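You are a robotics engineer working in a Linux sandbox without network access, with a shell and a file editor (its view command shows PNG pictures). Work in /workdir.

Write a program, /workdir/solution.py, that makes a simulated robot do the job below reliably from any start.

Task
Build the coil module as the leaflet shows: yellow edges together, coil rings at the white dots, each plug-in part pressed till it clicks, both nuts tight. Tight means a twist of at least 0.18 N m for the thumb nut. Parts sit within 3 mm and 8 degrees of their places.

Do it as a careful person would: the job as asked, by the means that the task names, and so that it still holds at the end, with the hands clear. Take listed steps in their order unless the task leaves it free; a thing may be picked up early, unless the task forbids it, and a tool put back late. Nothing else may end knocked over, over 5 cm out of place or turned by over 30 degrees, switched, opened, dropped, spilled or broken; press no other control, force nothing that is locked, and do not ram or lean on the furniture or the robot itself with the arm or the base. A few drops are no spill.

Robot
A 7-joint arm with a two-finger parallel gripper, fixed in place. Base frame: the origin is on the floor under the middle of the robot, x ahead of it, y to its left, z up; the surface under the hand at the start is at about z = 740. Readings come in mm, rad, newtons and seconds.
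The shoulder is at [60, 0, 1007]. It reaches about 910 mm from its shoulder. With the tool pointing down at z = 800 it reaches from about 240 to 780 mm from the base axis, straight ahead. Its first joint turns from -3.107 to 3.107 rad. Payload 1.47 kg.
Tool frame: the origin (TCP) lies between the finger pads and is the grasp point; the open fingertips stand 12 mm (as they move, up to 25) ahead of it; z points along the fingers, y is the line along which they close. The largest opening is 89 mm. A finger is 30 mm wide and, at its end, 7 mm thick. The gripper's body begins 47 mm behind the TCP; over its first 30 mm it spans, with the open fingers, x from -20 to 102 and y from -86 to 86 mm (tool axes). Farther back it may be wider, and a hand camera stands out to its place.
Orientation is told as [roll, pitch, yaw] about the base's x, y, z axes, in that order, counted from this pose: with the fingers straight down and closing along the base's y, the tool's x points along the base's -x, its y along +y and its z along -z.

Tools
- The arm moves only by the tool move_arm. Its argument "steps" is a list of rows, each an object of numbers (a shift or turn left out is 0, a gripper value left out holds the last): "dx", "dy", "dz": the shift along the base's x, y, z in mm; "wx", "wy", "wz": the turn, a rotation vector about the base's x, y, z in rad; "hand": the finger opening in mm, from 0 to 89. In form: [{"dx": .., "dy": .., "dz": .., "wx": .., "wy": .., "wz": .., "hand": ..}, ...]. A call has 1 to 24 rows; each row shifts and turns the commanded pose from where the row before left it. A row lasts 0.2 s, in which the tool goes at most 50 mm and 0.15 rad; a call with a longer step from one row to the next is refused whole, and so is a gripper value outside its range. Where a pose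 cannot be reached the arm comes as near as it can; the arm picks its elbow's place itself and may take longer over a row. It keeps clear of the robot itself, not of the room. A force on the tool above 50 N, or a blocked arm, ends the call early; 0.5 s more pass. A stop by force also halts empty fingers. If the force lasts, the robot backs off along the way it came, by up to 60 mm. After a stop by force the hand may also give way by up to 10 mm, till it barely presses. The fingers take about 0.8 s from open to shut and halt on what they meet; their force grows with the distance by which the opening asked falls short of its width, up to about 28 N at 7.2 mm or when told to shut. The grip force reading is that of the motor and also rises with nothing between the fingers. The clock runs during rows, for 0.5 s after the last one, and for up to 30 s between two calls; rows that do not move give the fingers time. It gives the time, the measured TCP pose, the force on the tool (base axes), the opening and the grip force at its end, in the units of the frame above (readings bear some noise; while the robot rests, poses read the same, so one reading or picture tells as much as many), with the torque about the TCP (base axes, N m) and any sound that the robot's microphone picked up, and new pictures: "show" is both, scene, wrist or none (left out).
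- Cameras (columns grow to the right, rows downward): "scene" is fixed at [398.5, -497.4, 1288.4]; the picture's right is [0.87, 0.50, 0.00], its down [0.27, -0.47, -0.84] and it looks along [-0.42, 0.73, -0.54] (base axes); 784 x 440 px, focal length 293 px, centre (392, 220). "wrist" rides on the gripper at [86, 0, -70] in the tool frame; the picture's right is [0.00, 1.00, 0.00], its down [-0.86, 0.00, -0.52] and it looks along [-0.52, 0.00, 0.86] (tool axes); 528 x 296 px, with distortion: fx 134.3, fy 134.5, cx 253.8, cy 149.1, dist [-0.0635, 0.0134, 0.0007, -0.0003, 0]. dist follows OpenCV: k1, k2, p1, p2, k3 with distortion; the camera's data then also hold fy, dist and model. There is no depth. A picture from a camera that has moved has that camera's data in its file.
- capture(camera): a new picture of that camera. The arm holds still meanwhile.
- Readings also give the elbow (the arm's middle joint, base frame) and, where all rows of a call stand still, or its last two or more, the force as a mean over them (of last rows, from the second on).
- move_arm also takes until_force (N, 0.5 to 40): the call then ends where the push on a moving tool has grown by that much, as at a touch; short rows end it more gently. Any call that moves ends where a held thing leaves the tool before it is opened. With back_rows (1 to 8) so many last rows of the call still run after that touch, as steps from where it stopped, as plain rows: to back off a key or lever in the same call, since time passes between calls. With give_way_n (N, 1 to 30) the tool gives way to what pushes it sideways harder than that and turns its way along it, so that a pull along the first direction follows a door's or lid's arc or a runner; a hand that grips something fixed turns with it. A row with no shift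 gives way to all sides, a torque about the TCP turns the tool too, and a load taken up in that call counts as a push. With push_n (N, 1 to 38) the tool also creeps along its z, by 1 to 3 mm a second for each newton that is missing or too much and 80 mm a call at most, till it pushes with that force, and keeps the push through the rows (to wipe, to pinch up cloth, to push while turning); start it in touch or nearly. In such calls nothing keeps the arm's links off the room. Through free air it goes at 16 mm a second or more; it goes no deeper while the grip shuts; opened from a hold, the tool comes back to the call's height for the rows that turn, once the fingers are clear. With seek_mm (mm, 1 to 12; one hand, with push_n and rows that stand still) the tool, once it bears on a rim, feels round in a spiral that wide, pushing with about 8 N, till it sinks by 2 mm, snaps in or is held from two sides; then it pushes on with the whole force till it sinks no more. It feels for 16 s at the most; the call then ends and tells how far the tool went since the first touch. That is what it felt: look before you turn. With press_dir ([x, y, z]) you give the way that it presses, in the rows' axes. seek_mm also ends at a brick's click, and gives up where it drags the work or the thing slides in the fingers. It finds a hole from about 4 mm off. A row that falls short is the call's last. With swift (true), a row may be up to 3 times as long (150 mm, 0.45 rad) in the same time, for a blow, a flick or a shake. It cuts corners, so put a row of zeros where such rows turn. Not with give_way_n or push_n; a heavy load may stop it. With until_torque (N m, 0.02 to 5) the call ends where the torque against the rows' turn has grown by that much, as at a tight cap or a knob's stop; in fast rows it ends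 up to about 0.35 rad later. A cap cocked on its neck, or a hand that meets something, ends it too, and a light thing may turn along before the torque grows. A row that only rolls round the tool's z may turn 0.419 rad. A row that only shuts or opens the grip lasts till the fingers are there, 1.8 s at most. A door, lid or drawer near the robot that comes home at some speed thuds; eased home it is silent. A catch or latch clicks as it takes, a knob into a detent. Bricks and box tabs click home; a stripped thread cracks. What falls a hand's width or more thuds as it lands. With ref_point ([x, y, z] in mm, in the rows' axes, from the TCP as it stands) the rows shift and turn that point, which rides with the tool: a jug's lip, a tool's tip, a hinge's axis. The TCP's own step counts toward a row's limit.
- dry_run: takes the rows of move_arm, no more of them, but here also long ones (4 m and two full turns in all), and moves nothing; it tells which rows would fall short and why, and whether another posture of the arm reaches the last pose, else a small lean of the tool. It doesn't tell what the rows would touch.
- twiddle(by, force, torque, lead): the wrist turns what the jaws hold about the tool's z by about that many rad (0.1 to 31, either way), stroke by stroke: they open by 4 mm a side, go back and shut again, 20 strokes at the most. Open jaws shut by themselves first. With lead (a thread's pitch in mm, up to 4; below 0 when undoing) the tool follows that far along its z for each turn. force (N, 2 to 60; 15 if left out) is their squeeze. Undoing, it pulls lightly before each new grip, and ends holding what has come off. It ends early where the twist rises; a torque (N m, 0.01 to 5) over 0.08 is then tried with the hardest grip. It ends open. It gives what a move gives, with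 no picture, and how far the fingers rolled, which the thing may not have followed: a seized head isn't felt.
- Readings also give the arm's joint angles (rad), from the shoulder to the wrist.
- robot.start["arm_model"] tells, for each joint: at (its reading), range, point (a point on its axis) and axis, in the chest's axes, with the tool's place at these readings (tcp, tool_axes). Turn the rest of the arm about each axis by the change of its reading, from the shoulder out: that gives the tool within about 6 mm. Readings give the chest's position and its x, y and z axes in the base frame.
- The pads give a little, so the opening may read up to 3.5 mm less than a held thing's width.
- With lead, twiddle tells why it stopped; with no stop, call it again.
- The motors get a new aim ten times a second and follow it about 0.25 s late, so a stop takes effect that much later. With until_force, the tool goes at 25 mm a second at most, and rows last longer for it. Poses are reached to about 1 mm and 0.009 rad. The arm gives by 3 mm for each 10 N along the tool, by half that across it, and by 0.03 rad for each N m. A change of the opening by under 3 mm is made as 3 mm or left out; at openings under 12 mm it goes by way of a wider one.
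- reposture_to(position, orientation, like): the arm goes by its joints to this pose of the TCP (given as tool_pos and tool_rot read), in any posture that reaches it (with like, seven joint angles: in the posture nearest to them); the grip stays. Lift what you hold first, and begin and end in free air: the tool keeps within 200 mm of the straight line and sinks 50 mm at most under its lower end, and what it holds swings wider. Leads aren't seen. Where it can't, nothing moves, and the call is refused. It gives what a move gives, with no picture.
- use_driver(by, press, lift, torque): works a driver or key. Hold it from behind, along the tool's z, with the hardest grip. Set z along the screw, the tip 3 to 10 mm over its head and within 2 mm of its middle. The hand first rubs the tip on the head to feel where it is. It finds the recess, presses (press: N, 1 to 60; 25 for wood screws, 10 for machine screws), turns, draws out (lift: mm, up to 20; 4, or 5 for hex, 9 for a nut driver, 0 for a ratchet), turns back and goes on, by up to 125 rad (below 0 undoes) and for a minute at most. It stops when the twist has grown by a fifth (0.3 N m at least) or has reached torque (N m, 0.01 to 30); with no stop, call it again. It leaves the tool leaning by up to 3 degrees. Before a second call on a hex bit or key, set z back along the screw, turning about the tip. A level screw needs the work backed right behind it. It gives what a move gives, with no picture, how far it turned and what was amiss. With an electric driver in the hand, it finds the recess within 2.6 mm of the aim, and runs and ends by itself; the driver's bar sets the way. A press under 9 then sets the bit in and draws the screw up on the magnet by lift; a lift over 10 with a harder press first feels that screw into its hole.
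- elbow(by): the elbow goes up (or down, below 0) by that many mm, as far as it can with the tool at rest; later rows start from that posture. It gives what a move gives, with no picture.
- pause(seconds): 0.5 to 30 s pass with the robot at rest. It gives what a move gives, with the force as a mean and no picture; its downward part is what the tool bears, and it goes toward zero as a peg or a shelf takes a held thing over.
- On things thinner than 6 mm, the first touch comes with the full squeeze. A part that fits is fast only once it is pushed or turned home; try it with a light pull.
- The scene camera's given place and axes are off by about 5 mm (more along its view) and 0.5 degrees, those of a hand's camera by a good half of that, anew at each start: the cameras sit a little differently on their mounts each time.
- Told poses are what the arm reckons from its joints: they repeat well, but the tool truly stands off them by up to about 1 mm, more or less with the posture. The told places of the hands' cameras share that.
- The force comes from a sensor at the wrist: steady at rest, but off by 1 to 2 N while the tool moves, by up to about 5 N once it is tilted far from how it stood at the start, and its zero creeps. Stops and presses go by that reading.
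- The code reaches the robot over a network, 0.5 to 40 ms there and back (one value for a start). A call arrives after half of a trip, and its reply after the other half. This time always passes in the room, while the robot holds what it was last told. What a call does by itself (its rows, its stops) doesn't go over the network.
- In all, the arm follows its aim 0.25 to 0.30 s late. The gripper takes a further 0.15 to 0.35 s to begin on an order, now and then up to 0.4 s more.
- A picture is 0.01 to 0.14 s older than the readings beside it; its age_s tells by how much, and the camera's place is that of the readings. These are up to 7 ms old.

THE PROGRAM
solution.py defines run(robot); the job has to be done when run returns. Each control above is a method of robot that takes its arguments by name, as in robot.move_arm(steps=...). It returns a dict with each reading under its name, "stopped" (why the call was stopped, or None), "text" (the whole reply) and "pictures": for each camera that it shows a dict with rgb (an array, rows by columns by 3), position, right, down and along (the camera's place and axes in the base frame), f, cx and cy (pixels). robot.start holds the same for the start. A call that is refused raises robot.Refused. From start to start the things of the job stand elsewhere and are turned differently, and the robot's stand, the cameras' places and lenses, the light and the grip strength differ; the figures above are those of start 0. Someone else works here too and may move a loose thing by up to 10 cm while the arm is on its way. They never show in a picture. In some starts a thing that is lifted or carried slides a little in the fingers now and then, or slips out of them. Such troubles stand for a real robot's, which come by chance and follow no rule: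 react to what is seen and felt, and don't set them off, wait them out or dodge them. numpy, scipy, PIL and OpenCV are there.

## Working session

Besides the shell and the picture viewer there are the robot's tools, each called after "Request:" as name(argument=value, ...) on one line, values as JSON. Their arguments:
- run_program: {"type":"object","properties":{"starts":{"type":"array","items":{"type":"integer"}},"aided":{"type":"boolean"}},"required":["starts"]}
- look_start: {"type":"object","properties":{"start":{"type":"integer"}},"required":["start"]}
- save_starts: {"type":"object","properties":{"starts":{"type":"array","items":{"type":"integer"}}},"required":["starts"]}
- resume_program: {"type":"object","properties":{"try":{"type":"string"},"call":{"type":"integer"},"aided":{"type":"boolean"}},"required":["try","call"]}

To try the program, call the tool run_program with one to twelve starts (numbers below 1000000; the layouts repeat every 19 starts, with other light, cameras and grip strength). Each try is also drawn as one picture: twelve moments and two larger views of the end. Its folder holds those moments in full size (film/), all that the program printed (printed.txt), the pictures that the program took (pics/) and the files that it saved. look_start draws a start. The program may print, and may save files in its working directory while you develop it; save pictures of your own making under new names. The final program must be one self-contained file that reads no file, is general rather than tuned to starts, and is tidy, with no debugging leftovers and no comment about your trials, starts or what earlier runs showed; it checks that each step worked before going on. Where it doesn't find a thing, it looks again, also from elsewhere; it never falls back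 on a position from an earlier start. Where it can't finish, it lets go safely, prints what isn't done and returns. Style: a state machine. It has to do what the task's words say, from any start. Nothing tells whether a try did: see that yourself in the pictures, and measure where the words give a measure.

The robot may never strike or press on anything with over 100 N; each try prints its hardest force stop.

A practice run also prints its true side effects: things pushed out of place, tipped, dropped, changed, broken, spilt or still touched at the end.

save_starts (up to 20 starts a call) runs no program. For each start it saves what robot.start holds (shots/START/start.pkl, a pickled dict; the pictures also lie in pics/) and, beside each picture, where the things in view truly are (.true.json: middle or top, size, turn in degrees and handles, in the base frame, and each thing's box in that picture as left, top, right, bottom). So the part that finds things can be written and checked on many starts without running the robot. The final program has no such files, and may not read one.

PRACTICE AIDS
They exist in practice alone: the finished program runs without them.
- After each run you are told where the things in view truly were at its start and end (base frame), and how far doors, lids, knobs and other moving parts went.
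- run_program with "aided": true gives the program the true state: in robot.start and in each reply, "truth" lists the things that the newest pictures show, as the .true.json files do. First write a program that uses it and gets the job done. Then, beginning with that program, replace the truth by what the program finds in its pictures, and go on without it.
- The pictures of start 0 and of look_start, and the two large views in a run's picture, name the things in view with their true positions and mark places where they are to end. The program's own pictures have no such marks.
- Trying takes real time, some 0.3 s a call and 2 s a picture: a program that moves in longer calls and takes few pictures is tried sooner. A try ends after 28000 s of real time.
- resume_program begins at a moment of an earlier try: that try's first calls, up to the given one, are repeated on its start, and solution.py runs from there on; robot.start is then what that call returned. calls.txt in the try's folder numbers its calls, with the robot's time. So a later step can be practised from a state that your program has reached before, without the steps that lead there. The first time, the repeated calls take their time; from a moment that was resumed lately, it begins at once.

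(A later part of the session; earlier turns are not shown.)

```bash
cd /workdir && cat src/f_models.py src/g_search.py
```

```text
# ---------------------------------------------------------------- the things of the job (mm)

FILM = 0.3                       # thickness of a printed mark or of the outline of an opening
STUD_X, STUD_TOP = 124.0, 113.0
BOARD_THICKNESS = 2.0
SOCKET_HEIGHT = 8.0
BOARD_LEVEL = 19.0               # the board's underside on the chassis
COIL_PLACES = [(x, y) for x in (-80, 80) for y in (-51, -17, 17, 51)]
SOCKETS = {"coil": COIL_PLACES, "capacitor": [(-33, 1), (33, 1)], "relay": [(-26, 51), (26, 51)],
           "terminal": [(26, -50)], "fuse": [(-26, -50)]}
FUSE_SLOT = (70, 24, 10)         # on the tray
RACK_POCKETS = [(x, y) for x in (-93, -31, 31, 93) for y in (-24, 24)]
RING_X = 19.0


def pocket(outer, inner, height, bottom, at, paint):
    """A rim with its opening; round if the sizes are numbers."""
    if np.ndim(outer) == 0:
        return [(drum(outer, height, bottom, at), paint), (drum(inner, FILM, bottom + height, at), None)]
    return [(box((*outer, height), bottom, at), paint), (box((*inner, FILM), bottom + height, at), None)]


def board_shape():
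    top = BOARD_THICKNESS
    pieces = [(box((270, 150, top)), "green"), (box((270, 6.7, FILM), top, (0, -71.65)), "yellow"),
              (box((19.5, 38, 32), top), "black")]
    rims = {"coil": ((52.3, 13.8), (46.3, 8.2), "white"), "capacitor": (18.4, 12.8, "black"),
            "relay": ((29.2, 13.4), (23.4, 8.0), "black"), "terminal": ((32.4, 14.4), (26.8, 9.0), "green"),
            "fuse": ((32.8, 10.0), (25.0, 2.6), "red")}
    for kind, (outer, inner, paint) in rims.items():
        for at in SOCKETS[kind]:
            pieces += pocket(outer, inner, SOCKET_HEIGHT, top, at, paint)
    pieces += [(drum(8.4, FILM, top, (x + 19.5, y - 12.1), 12), "white") for x, y in COIL_PLACES]
    pieces += [(drum(17, FILM, top, (x, 0)), "yellow") for x in (-STUD_X, STUD_X)]
    return Shape(*pieces)


def chassis_shape():
    pieces = [(box((288, 165, 10), 0, (0, 3.5)), "grey"), (box((289.6, 7.4, 16.2), 0, (0, -83.3)), "yellow")]
    pieces += [(box((225, 4.8, 8), 10, (0, y)), "grey") for y in (-66, 0, 66)]
    for x in (-STUD_X, STUD_X):
        pieces += [(drum(5.8, STUD_TOP - 10, 10, (x, 0), 8), None), (drum(15.6, 9, 10, (x, 0), 12), "grey")]
    return Shape(*pieces)


def tray_shape():
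    pieces = [(box((197.5, 88, 10)), "grey")]
    for y in (-24, 24):
        pieces += pocket(19.5, 14, 7.2, 10, (-70, y), "grey") + pocket((30, 15.8), (24.5, 10.5), 7.2, 10, (0, y), "grey")
    pieces += pocket((31.5, 9.6), (26, 3.6), 7.2, 10, FUSE_SLOT[:2], "grey")
    return Shape(*pieces, *pocket((34, 16.8), (28.5, 11.4), 7.2, 10, (70, -24), "grey"))


def rack_shape():
    pockets = [pocket((54.3, 16.7), (48.7, 11.5), 7.2, 10, at, "grey") for at in RACK_POCKETS]
    return Shape((box((257, 88, 10)), "grey"), *itertools.chain(*pockets))


def rest_shape(width, depth):
    return Shape((box((width, depth, 10)), "grey"),
                 *[(box((10, depth, 9), 10, (side * (width / 2 - 15), 0)), "grey") for side in (-1, 1)])


def leaflet_shape(width, height):
    return Shape((np.r_[box((width, 2, 0))[::2], box((width, 2, 0), height, (0, 0.5 * height))[::2]], "grey"))


SHAPES = {
    "board rest": rest_shape(176, 140), "cover rest": rest_shape(178, 120),
    "leaflet": leaflet_shape(430, 275), "leaflet foot": leaflet_shape(420, 30), "back row": leaflet_shape(800, 275),
    "chassis": chassis_shape(), "board": board_shape(), "tray": tray_shape(), "rack": rack_shape(),
    "holder": Shape((box((217, 47, 10)), "grey"), *[(drum(5, 10, 10, (x, 0), 8), None) for x in (-28, 28)]),
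    "cover": Shape((box((274, 130, 3)), None), (box((58, 13.4, 23), 3), "dark")),
    "coil": Shape((box((45.8, 7.8, 11.4)), "dark"),
                  *[(drum(1.4, 29.4, 11.4, (x, 0), 6), None) for x in (-RING_X, 0, RING_X)],
                  (oval_ring(6.7, 18, 29, 38, RING_X), "black")),
    "capacitor": Shape((drum(17.8, 30, 9), "blue"), (drum(11.6, 9), "dark"), (drum(14.5, FILM, 39), "grey")),
    "relay": Shape((box((28.9, 12.5, 26), 8), "orange"), (box((22.4, 7.2, 8)), "dark")),
    "terminal": Shape((box((31, 14, 17), 9), "green"), (box((26.4, 8.2, 9)), "green"),
                      *[(box((4, FILM, 5), 13.3, (x, -7.03)), "dark") for x in (-10.6, -3.5, 3.5, 10.6)]),
    "fuse": Shape((box((29, 6.9, 17.4), 8), "red"), (box((29, 8.5, 3.6), 25.4), "red"),
                  *[(box((8.1, 1, 8), 0, (x, 0)), None) for x in (-8, 8)]),
    "sleeve": Shape((drum(14.7, 76), "white"), (drum(7.3, FILM, 76), "dark")),
    "nut": Shape((drum(26, 10, 5), "yellow"), (drum(14.6, 5), "yellow"), (drum(6.1, FILM, 15), None)),
}


class Thing:
    """Something on the bench: its kind, its pose, and how well the pictures bear that out."""

    def __init__(self, kind, frame, score=0.0):
        self.kind, self.frame, self.score = kind, frame, score
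        self.shape = SHAPES[kind]

    @property
    def centre(self):
        return apply(self.frame, self.shape.middle)

    def distance(self, points):
        return self.shape.distance(apply(inverse(self.frame), points))

    def hides(self, points, eye):
        back = inverse(self.frame)
        return self.shape.hides(apply(back, points), apply(back, eye))

    def clashes(self, other):
        """Whether the two would have to share room."""
        if np.linalg.norm(self.centre - other.centre) > self.shape.radius + other.shape.radius:
            return False
        depths = other.distance(apply(self.frame, self.shape.skin[0][::3]))
        return (depths < 0.5).mean() > 0.12 if self.kind == other.kind else (depths < -2.5).mean() > 0.06
# ---------------------------------------------------------------- finding things in pictures

# the paint by which a loose thing is spotted, and where on the thing that paint centres
MARKS = {"coil": ("black", (RING_X, 0, 52.5)), "capacitor": ("blue", (0, 0, 24)), "relay": ("orange", (0, 0, 21)),
         "terminal": ("green", (0, 0, 14)), "fuse": ("red", (0, 0, 19)), "nut": ("yellow", (0, 0, 9)),
         "sleeve": ("white", (0, 0, 38)), "cover": ("dark", (0, 0, 18)), "board": ("dark", (0, 0, 18)),
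         **{kind: ("grey", (0, 0, 10)) for kind in ("chassis", "rack", "tray", "holder", "board rest", "cover rest")},
         "leaflet foot": ("grey", (0, 0, 15))}
FREE, FLAT = np.ones(6), np.array([1.0, 1, 0, 0, 0, 1])


def attitudes(tilts, spins, step):
    """Rotations with the given tilts of a thing's z axis and spins about it, at all headings."""
    return Rotation.from_euler("ZXZ", lattice(np.arange(0, 360, step), tilts, spins), degrees=True).as_matrix()


ANY_WAY_UP = np.r_[attitudes([0], [0], 10), attitudes([20, 45, 135, 180], np.arange(0, 360, 30), 30),
                   attitudes([70, 84, 96, 110], [0, 22, -22, 50, -50, 90, -90, 130, -130, 158, -158, 180], 12)]


def nearness(views, points):
    """For each view and point, how much the view has to say about it."""
    merits = np.array([sample(view.clear, view.project(points)) / np.linalg.norm(points - view.eye, axis=1)
                       for view in views])
    return merits * (merits > np.minimum(0.7 * merits.max(0), 1 / 370))


def rate(shape, frames, views, blur):
    """How well the shape at each of the frames explains the views."""
    merits = nearness(views, frames[:, :3, :3] @ shape.middle + frames[:, :3, 3])
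    total, weight = np.zeros(len(frames)), 0.25 * merits.max(0) + 1e-9
    for view, merit in zip(views, merits):
        chosen = np.nonzero(merit)[0]
        for part in (chosen[k:k + 1000] for k in range(0, len(chosen), 1000)):
            score, seen = view.agreement(shape, frames[part], blur)
            total[part] += score * seen * merit[part]
            weight[part] += seen * merit[part]
    return total / weight


def grounded(shape, frames, highest):
    """The frames, raised or lowered till the shape's foot is between the table and that height over it."""
    foot = (frames[:, 2, :3] @ shape.extremes.T).min(1) + frames[:, 2, 3] - TABLE_Z
    frames[:, 2, 3] += np.clip(foot, -0.5, highest) - foot
    return frames


def improve(kind, frame, views, freedom, scale=4.0, highest=20):
    """The best pose near a rough one, found by ever finer random trials."""
    shape, random = SHAPES[kind], np.random.default_rng(1)
    spread = np.diag(np.repeat((scale, 1.3 * scale / shape.radius), 3) * freedom)
    for blur in (2, 2, 2, 0.8, 0.8, 0.8, 0.8):
        steps = np.r_[np.zeros((1, 6)), random.normal(size=(50 if freedom is FLAT else 130, 6)) @ spread]
        rotations = turns(steps[:, 3:]) @ frame[:3, :3]
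        trials = poses(apply(frame, shape.middle) + steps[:, :3] - rotations @ shape.middle, rotations)
        scores = rate(shape, grounded(shape, trials, highest), views, blur)
        best = np.argsort(-scores)[:len(steps) // 10]
        frame = nudged(frame @ pose(shape.middle), steps[best].mean(0)) @ pose(-shape.middle)
        frame = grounded(shape, frame[None], highest)[0]
        values, vectors = np.linalg.eigh(0.6 * np.cov(steps[best].T) + 0.35 * spread.T @ spread)
        spread = (vectors * np.sqrt(np.maximum(values, 0))).T
    return Thing(kind, frame, rate(shape, frame[None], views, 0.8)[0])


def best_guesses(kind, frames, views, freedom, count, highest=20):
    """The `count` most promising and distinct of many guessed poses, each improved; best first."""
    shape = SHAPES[kind]
    scores = rate(shape, grounded(shape, frames, highest), views, 2)
    marks = frames[:, :3, :3] @ shape.corners[[0, -1]].T + frames[:, :3, 3:]
    found = []
    least = max(0.1, 0.7 * scores.max(initial=0))
    while len(found) < count and scores.max(initial=0) > least:
        best = scores.argmax()
        found.append(improve(kind, frames[best], views, freedom, highest=highest))
        scores[np.abs(marks - marks[best]).max((1, 2)) < 0.3 * shape.radius] = 0
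    return sorted(found, key=lambda thing: -thing.score)


def votes(views, points, paint):
    """How much the views agree that there is that paint at each point."""
    merits = nearness(views, points)
    layer = PAINTS.index(paint)
    total = sum(merit * sample(view.paints[layer], view.project(points)) for view, merit in zip(views, merits))
    return total / (merits.sum(0) + 0.1 * merits.max(0) + 1e-9) * ((merits > 0).sum(0) > 1)


class Space:
    """A block of the room over the table, in which the views are searched for patches of paint."""

    STEP = 3.5

    def __init__(self, views, frame, half_width, half_depth, height=85):
        axes = [np.arange(-half_width, half_width, self.STEP), np.arange(-half_depth, half_depth, self.STEP),
                np.arange(3, height, self.STEP)]
        self.views, self.size = views, [len(axis) for axis in axes]
        self.points = apply(frame, lattice(*axes)).astype(np.float32)
        self.open = np.arange(len(self.points))
        for view in views:
            table = cv2.erode(view.paints[PAINTS.index("table")] * view.clear, np.ones((5, 5)))
            self.open = self.open[sample(table, view.project(self.points[self.open])) < 0.9]

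    def patches(self, paint, count, known=()):
        """The middles of the clearest patches of that paint that are not on known things."""
        vote = np.zeros(len(self.points), np.float32)
        vote[self.open] = votes(self.views, self.points[self.open], paint) ** 2
        vote[vote < 0.15] = 0
        whole = vote.copy()
        for thing in known:
            near = np.nonzero(vote)[0]
            near = near[np.linalg.norm(self.points[near] - thing.centre, axis=1) < thing.shape.radius + 5]
            vote[near[thing.distance(self.points[near]) < 5]] = 0
        vote = ndimage.gaussian_filter(vote.reshape(self.size), 1.4, mode="constant", truncate=2.5)
        vote -= 1.3 * ndimage.uniform_filter(whole.reshape(self.size), 15, mode="constant")
        peaks = np.nonzero(((vote == ndimage.maximum_filter(vote, 5)) & (vote > 0.04)).ravel())[0]
        return self.points[peaks[np.argsort(-vote.ravel()[peaks])[:count]]].astype(float)


def spot(kind, patch, views, highest=20):
    """Likely poses of a thing whose marking paint is at the patch."""
    guesses = poses(patch - ANY_WAY_UP @ MARKS[kind][1], ANY_WAY_UP)
    guesses = guesses[np.abs(grounded(SHAPES[kind], guesses.copy(), highest) - guesses)[:, 2, 3] < 8]
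    return best_guesses(kind, guesses, views, FREE, 4, highest)


def fit(things, views, freedoms, others=(), reaches=(2.5, 2, 1.5, 1.2, 1.2), calibrate=False):
    """Sets the things' outlines on the pictures' edges, and with `calibrate` the camera on its mount.

    Returns the share of the outlines that found an edge."""
    camera = views[0].camera
    for reach in reaches:
        stiffness = [np.repeat((0.05, 0.05 * thing.shape.radius ** 2), 3) / (freedom ** 2 + 1e-12)
                     for thing, freedom in zip(things, freedoms)]
        normal = np.diag(np.concatenate(stiffness + [np.repeat((0.1, 1e4), 3) * (1 if calibrate else 1e12)]))
        pull, support = np.zeros(len(normal)), [[0.0]]
        for index, thing in enumerate(things):
            slots = np.r_[6 * index:6 * index + 6, -6:0]
            for view in itertools.compress(views, nearness(views, thing.centre[None])[:, 0]):
                edges = Edges(thing, view, reach, in_the_way(thing, view, others))
                on_mount = (-edges.rows(view.eye).reshape(-1, 3) @ view.told[:3, :3]).reshape(-1, 6)
                rows = np.c_[edges.rows(thing.centre), on_mount]
                normal[np.ix_(slots, slots)] += rows.T @ (rows * edges.weights[:, None])
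                pull[slots] += rows.T @ (edges.weights * edges.misses)
                support.append(edges.weights)
        steps = 1.2 * np.linalg.solve(normal, pull).reshape(-1, 6)
        for thing, step in zip(things, steps):
            thing.frame = nudged(thing.frame @ pose(thing.shape.middle), step) @ pose(-thing.shape.middle)
        if calibrate:
            camera.mount = nudged(camera.mount, steps[-1])
    return np.concatenate(support).mean()


def in_the_way(thing, view, others):
    """Those of the other things that may hide some of the thing."""
    sight = view.eye - thing.centre
    result = []
    for other in others:
        offset = other.centre - thing.centre
        aside = offset - sight * np.clip(offset @ sight / (sight @ sight), 0, 1)
        if other is not thing and other.kind != "cover" and np.linalg.norm(aside) < thing.shape.radius + other.shape.radius:
            result.append(other)
    return result


def find_bench(views):
    """A frame at the middle of the bench's front edge, y to the back, and the bench's half width."""
    axis = np.arange(-1000, 1000, 6.0)
    points = lattice(axis, axis, [TABLE_Z])
    table = np.max([sample(view.paints[0] * view.clear, view.project(points)) for view in views], 0) > 0.5
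    table = ndimage.binary_opening(table.reshape(len(axis), -1), np.ones((4, 4)))
    labels = ndimage.label(ndimage.binary_closing(table, np.ones((17, 17))))[0]
    points = points[(labels == np.bincount(labels.ravel())[1:].argmax() + 1).ravel() & table.ravel()]
    angles = np.radians(np.arange(-180, 180, 0.5))
    depths = points[::3, :2] @ np.array([np.cos(angles), np.sin(angles)])
    fronts = np.percentile(depths, 0.3, axis=0)
    best = ((depths < fronts + 30).sum(0) * (fronts > 100)).argmax()
    frame = flat_pose(*(direction(angles[best]) * fronts[best])[:2], TABLE_Z, angles[best] - math.pi / 2)
    local = apply(inverse(frame), points)
    left, right = np.percentile(local[local[:, 1] < 250, 0], (0.3, 99.7))
    return frame @ pose(((left + right) / 2, 0, 0)), (right - left) / 2


def find_plate(kind, views, frame, half_width, half_depth, headings):
    """The likeliest pose of a big flat thing round the frame."""
    paint, mark = MARKS[kind]
    level = 16 if kind in ("board", "cover") else 0
    spots = apply(frame, lattice(np.arange(-half_width, half_width, 8), np.arange(-half_depth, half_depth, 8), [level]))
    spots = spots[votes(views, spots + mark[2] * Z, paint) > 0.4]
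    yaws = heading(frame[:3, 0]) + np.radians(headings)
    guesses = poses(np.repeat(spots, len(yaws), 0), np.tile(turns(np.outer(yaws, Z)), (len(spots), 1, 1)))
    return next(iter(best_guesses(kind, guesses, views, FREE if level else FLAT, 4)), None)
```

```bash
cd /workdir && cat src/h_relief.py src/i_arm.py src/j_grasps.py
```

```text
# ---------------------------------------------------------------- room to move

BENCH_DEPTH = 640.0


def disc(radius):
    return cv2.getStructuringElement(cv2.MORPH_ELLIPSE, (2 * round(radius) + 1,) * 2)


class Relief:
    """How high everything stands over the table, as a map along the bench."""

    CELL, SIZE, CORNER = 1.5, (1120, 880), (-840, -560, 0)

    def __init__(self, bench, things, clutter=None):
        self.back = inverse(bench @ pose(self.CORNER))
        self.map = np.zeros(self.SIZE, np.float32) if clutter is None else clutter.copy()
        self._widened = {}
        for thing in things:
            for hull in thing.shape.hulls:
                self._raise(self.back @ thing.frame, hull)

    def _raise(self, frame, hull):
        corners = apply(frame, hull.points)[:, :2] / self.CELL
        low = np.clip(np.floor(corners.min(0) - 0.5), 0, self.SIZE).astype(int)
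        high = np.clip(np.ceil(corners.max(0) + 1.5), 0, self.SIZE).astype(int)
        cells = lattice(*map(np.arange, low, high)) * self.CELL
        normals = hull.equations[:, :3] @ frame[:3, :3].T
        offsets = hull.equations[:, 3] - normals @ frame[:3, 3] - 0.5 * self.CELL * np.hypot(*normals[:, :2].T)
        upward = normals[:, 2] > 1e-4
        levels = -(cells @ normals[:, :2].T + offsets) / np.where(upward, normals[:, 2], np.minimum(normals[:, 2], -1e-4))
        top = np.minimum(levels[:, upward].min(1), apply(frame, hull.points)[:, 2].max())
        patch = self.map[low[0]:high[0], low[1]:high[1]]
        patch[:] = np.maximum(patch, (top * (top >= levels[:, ~upward].max(1))).reshape(patch.shape))

    def heights(self, points, margin):
        """The greatest height within the margin round each point."""
        step = 1 if margin < 8 else 4
        if margin not in self._widened:
            coarse = cv2.dilate(self.map, np.ones((step, step)))[::step, ::step]
            self._widened[margin] = cv2.dilate(coarse, disc(margin / self.CELL / step))
        widened = self._widened[margin]
        cells = (points @ self.back[:2, :3].T + self.back[:2, 3]) / (self.CELL * step) + 0.5
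        return widened[tuple(np.clip(cells[..., k], 0, widened.shape[k] - 1).astype(int) for k in (0, 1))]

    def shortfall(self, tools, points, margin, headroom):
        """How far each of the tool poses must rise for its points to be clear; negative if they are."""
        placed = points @ tools[..., :3, :3].swapaxes(-1, -2) + tools[..., None, :3, 3]
        return (self.heights(placed, margin) + TABLE_Z + headroom - placed[..., 2]).max(-1, initial=-np.inf)

    def arm_shortfall(self, links):
        _, elbow, wrist, tool = (link[:3, 3] for link in links)
        flange = apply(links[-1], np.outer((-185, -225, -265), Z))
        points = np.r_[flange, np.linspace(elbow, wrist, 8), [(wrist + flange[-1]) / 2]]
        return self.shortfall(np.eye(4), points, 45, 58.0)
# ---------------------------------------------------------------- the arm

ROW_KEYS = ("dx", "dy", "dz", "wx", "wy", "wz")
CAMERA_AT = np.array([86.0, 0.0, -70.0])
CAMERA_AXES = np.array([[0, -0.86, -0.52], [1, 0, 0], [0, -0.52, 0.86]])


class Arm:
    """The robot's controls in terms of poses."""

    def __init__(self, robot):
        self.robot, self.reading = robot, robot.start
        self.kinematics, self.camera = Kinematics(robot.start), Camera()
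        self.heard = ""

    @property
    def tool(self):
        axes = Rotation.from_euler("xyz", self.reading["tool_rot"]).as_matrix() * (-1, 1, -1)
        return pose(self.reading["tool_pos"], axes)

    @property
    def joints(self):
        return np.array(self.reading["joint angles"])

    @property
    def gap(self):
        return self.reading["finger_gap"]

    def call(self, control, **arguments):
        """Runs one control; returns whether it ran to its end."""
        try:
            self.reading = getattr(self.robot, control)(**arguments)
        except self.robot.Refused as refusal:
            raise Trouble(f"{control} was refused: {refusal}") from refusal
        self.heard += str(self.reading.get("heard") or "")
        return not self.reading["stopped"]

    def follow(self, path, hand=None, rest=0, step=48.0, **options):
        """Moves straight from pose to pose; returns whether nothing stopped it."""
        rows = []
        for start, end in zip([self.tool, *path], path):
            change = difference(end, start)
            count = max(1, math.ceil(max(np.linalg.norm(change[:3]) / step, np.linalg.norm(change[3:]) / 0.145)))
            rows += [dict(zip(ROW_KEYS, (change / count).tolist())) for _ in range(count)]
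        rows += [{} for _ in range(rest)]
        if hand is not None and abs(hand - self.gap) > 1:
            rows[0]["hand"] = float(hand)
        return all(self.call("move_arm", steps=rows[k:k + 24], **options) for k in range(0, len(rows), 24))

    def shift(self, offset, **options):
        return self.follow([shifted(self.tool, offset)], **options)

    def grip(self, opening):
        self.call("move_arm", steps=[{"hand": float(opening)}])

    def settle(self, goal, tolerance=0.3):
        """Creeps up to a pose until it is met closely."""
        for attempt in range(5):
            miss = difference(goal, self.tool)
            if np.linalg.norm(miss[:2]) < tolerance and abs(miss[2]) < 1 and np.linalg.norm(miss[3:]) < 0.004:
                return
            if not self.follow([nudged(self.tool, miss * (0.6 if attempt else 1))], step=15.0):
                raise Trouble("the hand met something")

    def headroom(self, joints, relief, gap, load, margin):
        """How far the arm must rise from that posture to be well clear of everything."""
        links = self.kinematics.links(joints)
        points = np.concatenate([group[::5] for group in hand_points(10 * math.ceil(gap / 10), 0)] + [load])
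        return max(relief.shortfall(links[-1], points, 25, margin), relief.arm_shortfall(links))

    def travel(self, goal, relief, load=np.zeros((0, 3)), hand=None, margin=25.0):
        """Goes to the goal by way of the joints, rising over whatever is in between."""
        kinematics, start = self.kinematics, self.joints
        end = kinematics.solve(goal)
        if end is None:
            raise Trouble("a pose is out of reach")
        count = math.ceil(max(np.abs(end - start).max() / 0.08, gap_between(goal, self.tool)[0] / 25, 1))
        postures = np.linspace(start, end, count + 1)
        path = [kinematics.forward(joints) for joints in postures]
        widest = max(self.gap, hand or 0)
        levels = np.array([tool[2, 3] + max(0, self.headroom(joints, relief, widest, load, margin))
                           for tool, joints in zip(path, postures)])
        levels = np.minimum(np.maximum.accumulate(levels), np.maximum.accumulate(levels[::-1])[::-1])
        levels = ndimage.maximum_filter1d(levels, 3)
        path = [self.within_reach(shifted(tool, Z * (level - tool[2, 3]))) for tool, level in zip(path, levels)]
        if hand is not None and path[0][2, 3] > self.tool[2, 3] + 3:
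            self.follow(path[:1])
        if not self.follow(thinned(path) + [goal], hand=hand, rest=1):
            raise Trouble("the way was blocked: " + str(self.reading["stopped"]))
        if np.abs(self.joints - end).max() > 0.45 or gap_between(goal, self.tool)[0] > 4:
            self.take_posture(goal, end)

    def within_reach(self, tool):
        """The pose, drawn toward the shoulder as far as needed."""
        inward = unit((self.kinematics.shoulder - tool[:3, 3]) * (1, 1, 0))
        wrist = apply(tool, Z * -np.linalg.norm(self.kinematics.hand[2])) - self.kinematics.shoulder
        return shifted(tool, inward * max(0, np.linalg.norm(wrist) - 712))

    def take_posture(self, tool, joints):
        angles = Rotation.from_matrix(tool[:3, :3] * (-1, 1, -1)).as_euler("xyz")
        self.call("reposture_to", position=tool[:3, 3].tolist(), orientation=angles.tolist(), like=joints.tolist())

    def look(self):
        view = View(self.robot.capture(camera="wrist")["pictures"]["wrist"], self.camera)
        view.cover([apply(self.tool, corners) for corners in box_corners(*hand_boxes(self.gap))[:12]
                    if corners[:, 2].min() > -90])
        view.clear[view.source[..., 1] > 245] = 0
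        return view

    def viewpoint(self, point, side, height, relief):
        """A tool pose from which the camera sees the point from about that side (0: from beyond it)."""
        outward = heading(point - self.kinematics.shoulder)
        options = lattice((0, 0.4, -0.4, 0.8, -0.8), np.radians((0, 12, 24, 36)), (0, 50, 100, 150, 220, -60, -120))
        for swing, lean, drawn in options[np.argsort(np.abs(options) @ (1.2, 1.5, 0.008))]:
            axes = turn(direction(outward + math.pi / 2) * -lean) @ hand_down(outward + side + swing)
            eye = point + direction(outward + side + swing) * 0.25 * height - direction(outward) * drawn
            tool = pose(eye * (1, 1, 0) + Z * (TABLE_Z + height) - axes @ CAMERA_AT, axes)
            joints = self.kinematics.solve(tool, spare=12)
            if joints is None:
                continue
            rise = self.headroom(joints, relief, self.gap, np.zeros((0, 3)), 25)
            tool = shifted(tool, Z * max(0, rise))
            across, down, along = (apply(inverse(tool), point) - CAMERA_AT) @ CAMERA_AXES
            joints = self.kinematics.solve(tool, spare=8)
            if (rise < 60 and abs(across) < along and -0.75 * along < down < 0.1 * along
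                    and joints is not None and self.kinematics.awkwardness(joints) < 1):
                return tool
        return None


def thinned(path):
    """The path with as few poses as single rows can join."""
    kept = path[:1]
    for tool, following in zip(path[1:], path[2:]):
        distance, angle = gap_between(following, kept[-1])
        if distance > 47 or angle > 0.14:
            kept.append(tool)
    return kept + path[-1:]
# ---------------------------------------------------------------- ways to hold things

# closing axis, middle and size of the piece that is pinched, and a cost for preferring one pinch to another
PINCHES = {
    "board": [(X, (0, 0, 21), (20, 38, 26), 0), (Y, (0, 0, 21), (20, 38, 26), 0.5)],
    "cover": [(Y, (0, 0, 15), (58, 13.4, 22), 0), (X, (0, 0, 15), (58, 13.4, 22), 0.8)],
    "coil": [(X, (RING_X, 0, 52.5), (6.7, 16, 26), 0.8), (Y, (-9.5, 0, 26), (20, 2, 29), 0),
             (X, (0, 0, 5.7), (45.8, 7.8, 11.4), 2), (Y, (0, 0, 5.7), (45.8, 7.8, 11.4), 2)],
    "capacitor": [(X, (0, 0, 24), (18, 4, 30), 0)],
    "relay": [(Y, (0, 0, 21), (28.9, 12.5, 26), 0), (X, (0, 0, 21), (28.9, 12.5, 26), 0.3),
              (Z, (0, 0, 17), (22.4, 7.2, 34), 1.5)],
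    "terminal": [(Y, (0, 0, 17.5), (31, 14, 17), 0), (X, (0, 0, 17.5), (31, 14, 17), 0.3),
                 (Z, (0, 0, 13), (26.4, 8.2, 26), 1.5)],
    "fuse": [(Y, (0, 0, 18.5), (29, 8.5, 21), 0), (X, (0, 0, 18.5), (29, 6.9, 21), 0.3),
             (Z, (0, 0, 14.5), (24, 4, 29), 2)],
    "sleeve": [(X, (0, 0, 61), (14.6, 4, 30), 0), (X, (0, 0, 38), (14.6, 4, 30), 1)],
    "nut": [(X, (0, 0, 10), (26, 5, 10), 0), (Z, (0, 0, 7.5), (14, 14, 15), 1.5)],
    "chassis": [(Y, (0, -75.3, 14), (30, 23.4, 6), 0), (Y, (0, 0, 14), (30, 4.8, 8), 0.5)],
}
# the turns about its z axis (degrees) that leave a thing as good as it was
LIKENESSES = {"chassis": [0], "board": [0], "coil": [0], "terminal": [0], "cover": [0, 180], "relay": [0, 180], "fuse": [0, 180],
              **dict.fromkeys(ROUND := ("capacitor", "sleeve", "nut"), range(0, 360, 20))}
# room beside each fingertip: toward the thing, toward its neighbours; and what the lack of it costs
SNUGNESS = ((6.0, 3.0, 0.0), (4.0, 1.5, 0.5), (2.5, 0.0, 1.6))


def likenesses(kind, frame):
    return [frame @ flat_pose(0, 0, 0, math.radians(angle)) for angle in LIKENESSES[kind]]


def retreat(tool):
    """The way up that keeps a thing between the fingers."""
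    return unit(Z - tool[:3, 1] * tool[2, 1])


def lean_of(axes):
    return math.acos(np.clip(-axes[2, 2], -1, 1))


class Pinch:
    """One attitude of the hand to a thing, with the tool poses (in the thing's frame) that hold it well."""

    def __init__(self, kind, closing, middle, size, cost, axes):
        self.kind, self.axes, self.width = kind, axes, float(closing @ size)
        self.middle, self.size, self.cost = np.array(middle, float), np.array(size), cost

    def opening(self, room):
        return max(12, round(self.width + 2 * room))

    def holds(self):
        """Tool poses, their costs, and for each snugness which of them the thing's own shape allows."""
        across = np.abs(self.axes[:, 1]) < 0.5
        face = (lattice(*[np.linspace(-0.45, 0.45, 9 if used else 1) for used in across]) * across * self.size) @ self.axes
        offsets = lattice(np.arange(-16, 17, 2.0), [0], np.arange(-10, 18, 1.5))
        under = (np.abs(face[:, 0] - offsets[:, :1]) < 14.5) & (np.abs(face[:, 2] - offsets[:, 2:] + 17) < 16.5)
        centred = np.abs(under @ face[:, 0]) / (under.sum(1) + 1e-9)
        costs = self.cost + 2.5 * (1 - under.mean(1)) + 0.03 * centred + 0.01 * np.abs(offsets[:, 0])
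        good = under.mean(1) > 0.2
        offsets = offsets[good] - Z * fingertip(self.width)
        shape = SHAPES[self.kind]
        points = (np.r_[shape.skin[0], shape.corners] - self.middle) @ self.axes
        points = points[(np.abs(points[:, 1]) > self.width / 2 + 0.3) | (points[:, 2] < -30)]
        fits = []
        for room, _, _ in SNUGNESS:
            fits.append(np.ones(len(offsets), bool))
            for low, high in zip(*hand_boxes(self.opening(room), self.width)):
                near = points[((points > low + offsets.min(0) - 1) & (points < high + offsets.max(0) + 1)).all(1)]
                inside = np.abs(near - offsets[:, None] - (low + high) / 2) < (high - low) / 2 + (1.5, 0, 0.8)
                fits[-1] &= ~inside.all(2).any(1)
        return poses(self.middle + offsets @ self.axes.T, self.axes), costs[good], fits

    def costs_at(self, frame, relief, wanted):
        """For each wanted hold, the cost of the fingers' room with the thing at the frame, and their opening."""
        tools, _, fits = self.holds
        tools = frame @ tools
        costs, openings = np.full(len(tools), np.inf), np.zeros(len(tools))
        back = retreat(tools[0])
        for (room, margin, cost), fit in zip(SNUGNESS, fits):
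            free = np.nonzero(wanted & fit & np.isinf(costs))[0]
            for rise in (0, 12, 25)[:1 if back[2] > 0.995 else 3]:
                for points, spare, headroom in hand_margins(self.opening(room), self.width, margin):
                    free = free[relief.shortfall(tools[free] + pose(back * rise) - np.eye(4), points, spare, headroom) < 0]
            costs[free], openings[free] = cost, self.opening(room)
        return costs, openings


@functools.cache
def pinches(kind):
    result = []
    for closing, *rest in PINCHES[kind]:
        first = np.roll(closing, 1)
        for angle, side in itertools.product(np.radians(np.arange(0, 360, 7.5)), (1, -1)):
            fingers = turn(closing * angle) @ first
            result.append(Pinch(kind, closing, *rest, np.c_[np.cross(side * closing, fingers), side * closing, fingers]))
    return result


class Move:
    """Taking a thing in a certain way and leaving it at a target."""

    def __init__(self, thing, pinch, hold, opening, target, release, cost, final):
        self.thing, self.pinch, self.hold, self.opening = thing, pinch, hold, opening
        self.target, self.release, self.cost, self.final = target, release, cost, final


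class Planner:
    """Finds the next move that brings a thing nearer to being fitted."""

    def __init__(self, kinematics, relief, thing):
        self.kinematics, self.relief, self.thing = kinematics, relief, thing
        self._picks = {}

    def posture_cost(self, tool):
        """Infinite where the arm can't be at the pose and a good way over it."""
        joints = self.kinematics.solve(tool)
        if joints is None or self.relief.arm_shortfall(self.kinematics.links(joints)) > 0:
            return np.inf
        above = self.kinematics.solve(shifted(tool, 70 * Z), near=joints)
        if above is None or np.abs(above - joints).max() > 0.9:
            return np.inf
        return max(map(self.kinematics.awkwardness, (joints, above)))

    def frames(self):
        """The thing's frame; for a round thing, its likenesses that offer different pinches."""
        kind, frame = self.thing.kind, self.thing.frame
        if kind not in ROUND:
            return [frame]
        if abs(frame[2, 2]) > 0.8:
            return likenesses(kind, frame)[:9]
        level = unit(np.cross(frame[:3, 2], Z))
        frame = pose(frame[:3, 3], np.c_[level, np.cross(frame[:3, 2], level), frame[:3, 2]])
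        return [frame @ flat_pose(0, 0, 0, spin) for spin in (0, 0.25, -0.25)]

    def approaches(self):
        """The frames and pinches with the hand more or less on top, the upright ones first."""
        pairs = [(frame, pinch) for frame in self.frames() for pinch in pinches(self.thing.kind)
                 if lean_of(frame[:3, :3] @ pinch.axes) < 1.0 and abs(frame[2, :3] @ pinch.axes[:, 1]) < 0.72]
        return sorted(pairs, key=lambda pair: lean_of(pair[0][:3, :3] @ pair[1].axes) + pair[1].cost)

    def pick(self, frame, pinch):
        """The cost of each hold of the pinch where the thing is now, and the opening to come with."""
        key = frame.tobytes(), pinch
        if key not in self._picks:
            tools, costs, _ = pinch.holds
            posture = self.posture_cost(frame @ tools[costs.argmin()])
            room, openings = pinch.costs_at(frame, self.relief, np.full(len(tools), np.isfinite(posture)))
            self._picks[key] = costs + room + posture + abs(frame[2, :3] @ pinch.axes[:, 1]), openings
        return self._picks[key]

    def best_move(self, targets, most_lean, lean_cost, final):
        """The cheapest move to one of the targets, each a frame and a cost."""
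        best, bound = None, np.inf
        for frame, pinch in self.approaches():
            options = [(extra + lean_cost * lean, target) for target, extra in targets
                       if (lean := lean_of(target[:3, :3] @ pinch.axes)) < most_lean]
            if not options or min(cost for cost, _ in options) + pinch.cost >= bound:
                continue
            costs, openings = self.pick(frame, pinch)
            tools = pinch.holds[0]
            for extra, target in sorted(options, key=lambda option: option[0]):
                if costs.min() + extra >= bound:
                    break
                extra += self.posture_cost(target @ tools[costs.argmin()])
                wanted = np.isfinite(costs) & (costs + extra < bound)
                if not wanted.any():
                    continue
                room, releases = pinch.costs_at(target, self.relief, wanted)
                total = costs + extra + (0.4 if final else 2) * room
                k = total.argmin()
                if total[k] < bound and np.isfinite(self.posture_cost(frame @ tools[k]) + self.posture_cost(target @ tools[k])):
                    bound = total[k] - 0.05
                    best = Move(Thing(self.thing.kind, frame), pinch, tools[k], openings[k], target, releases[k], total[k], final)
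        return best
```

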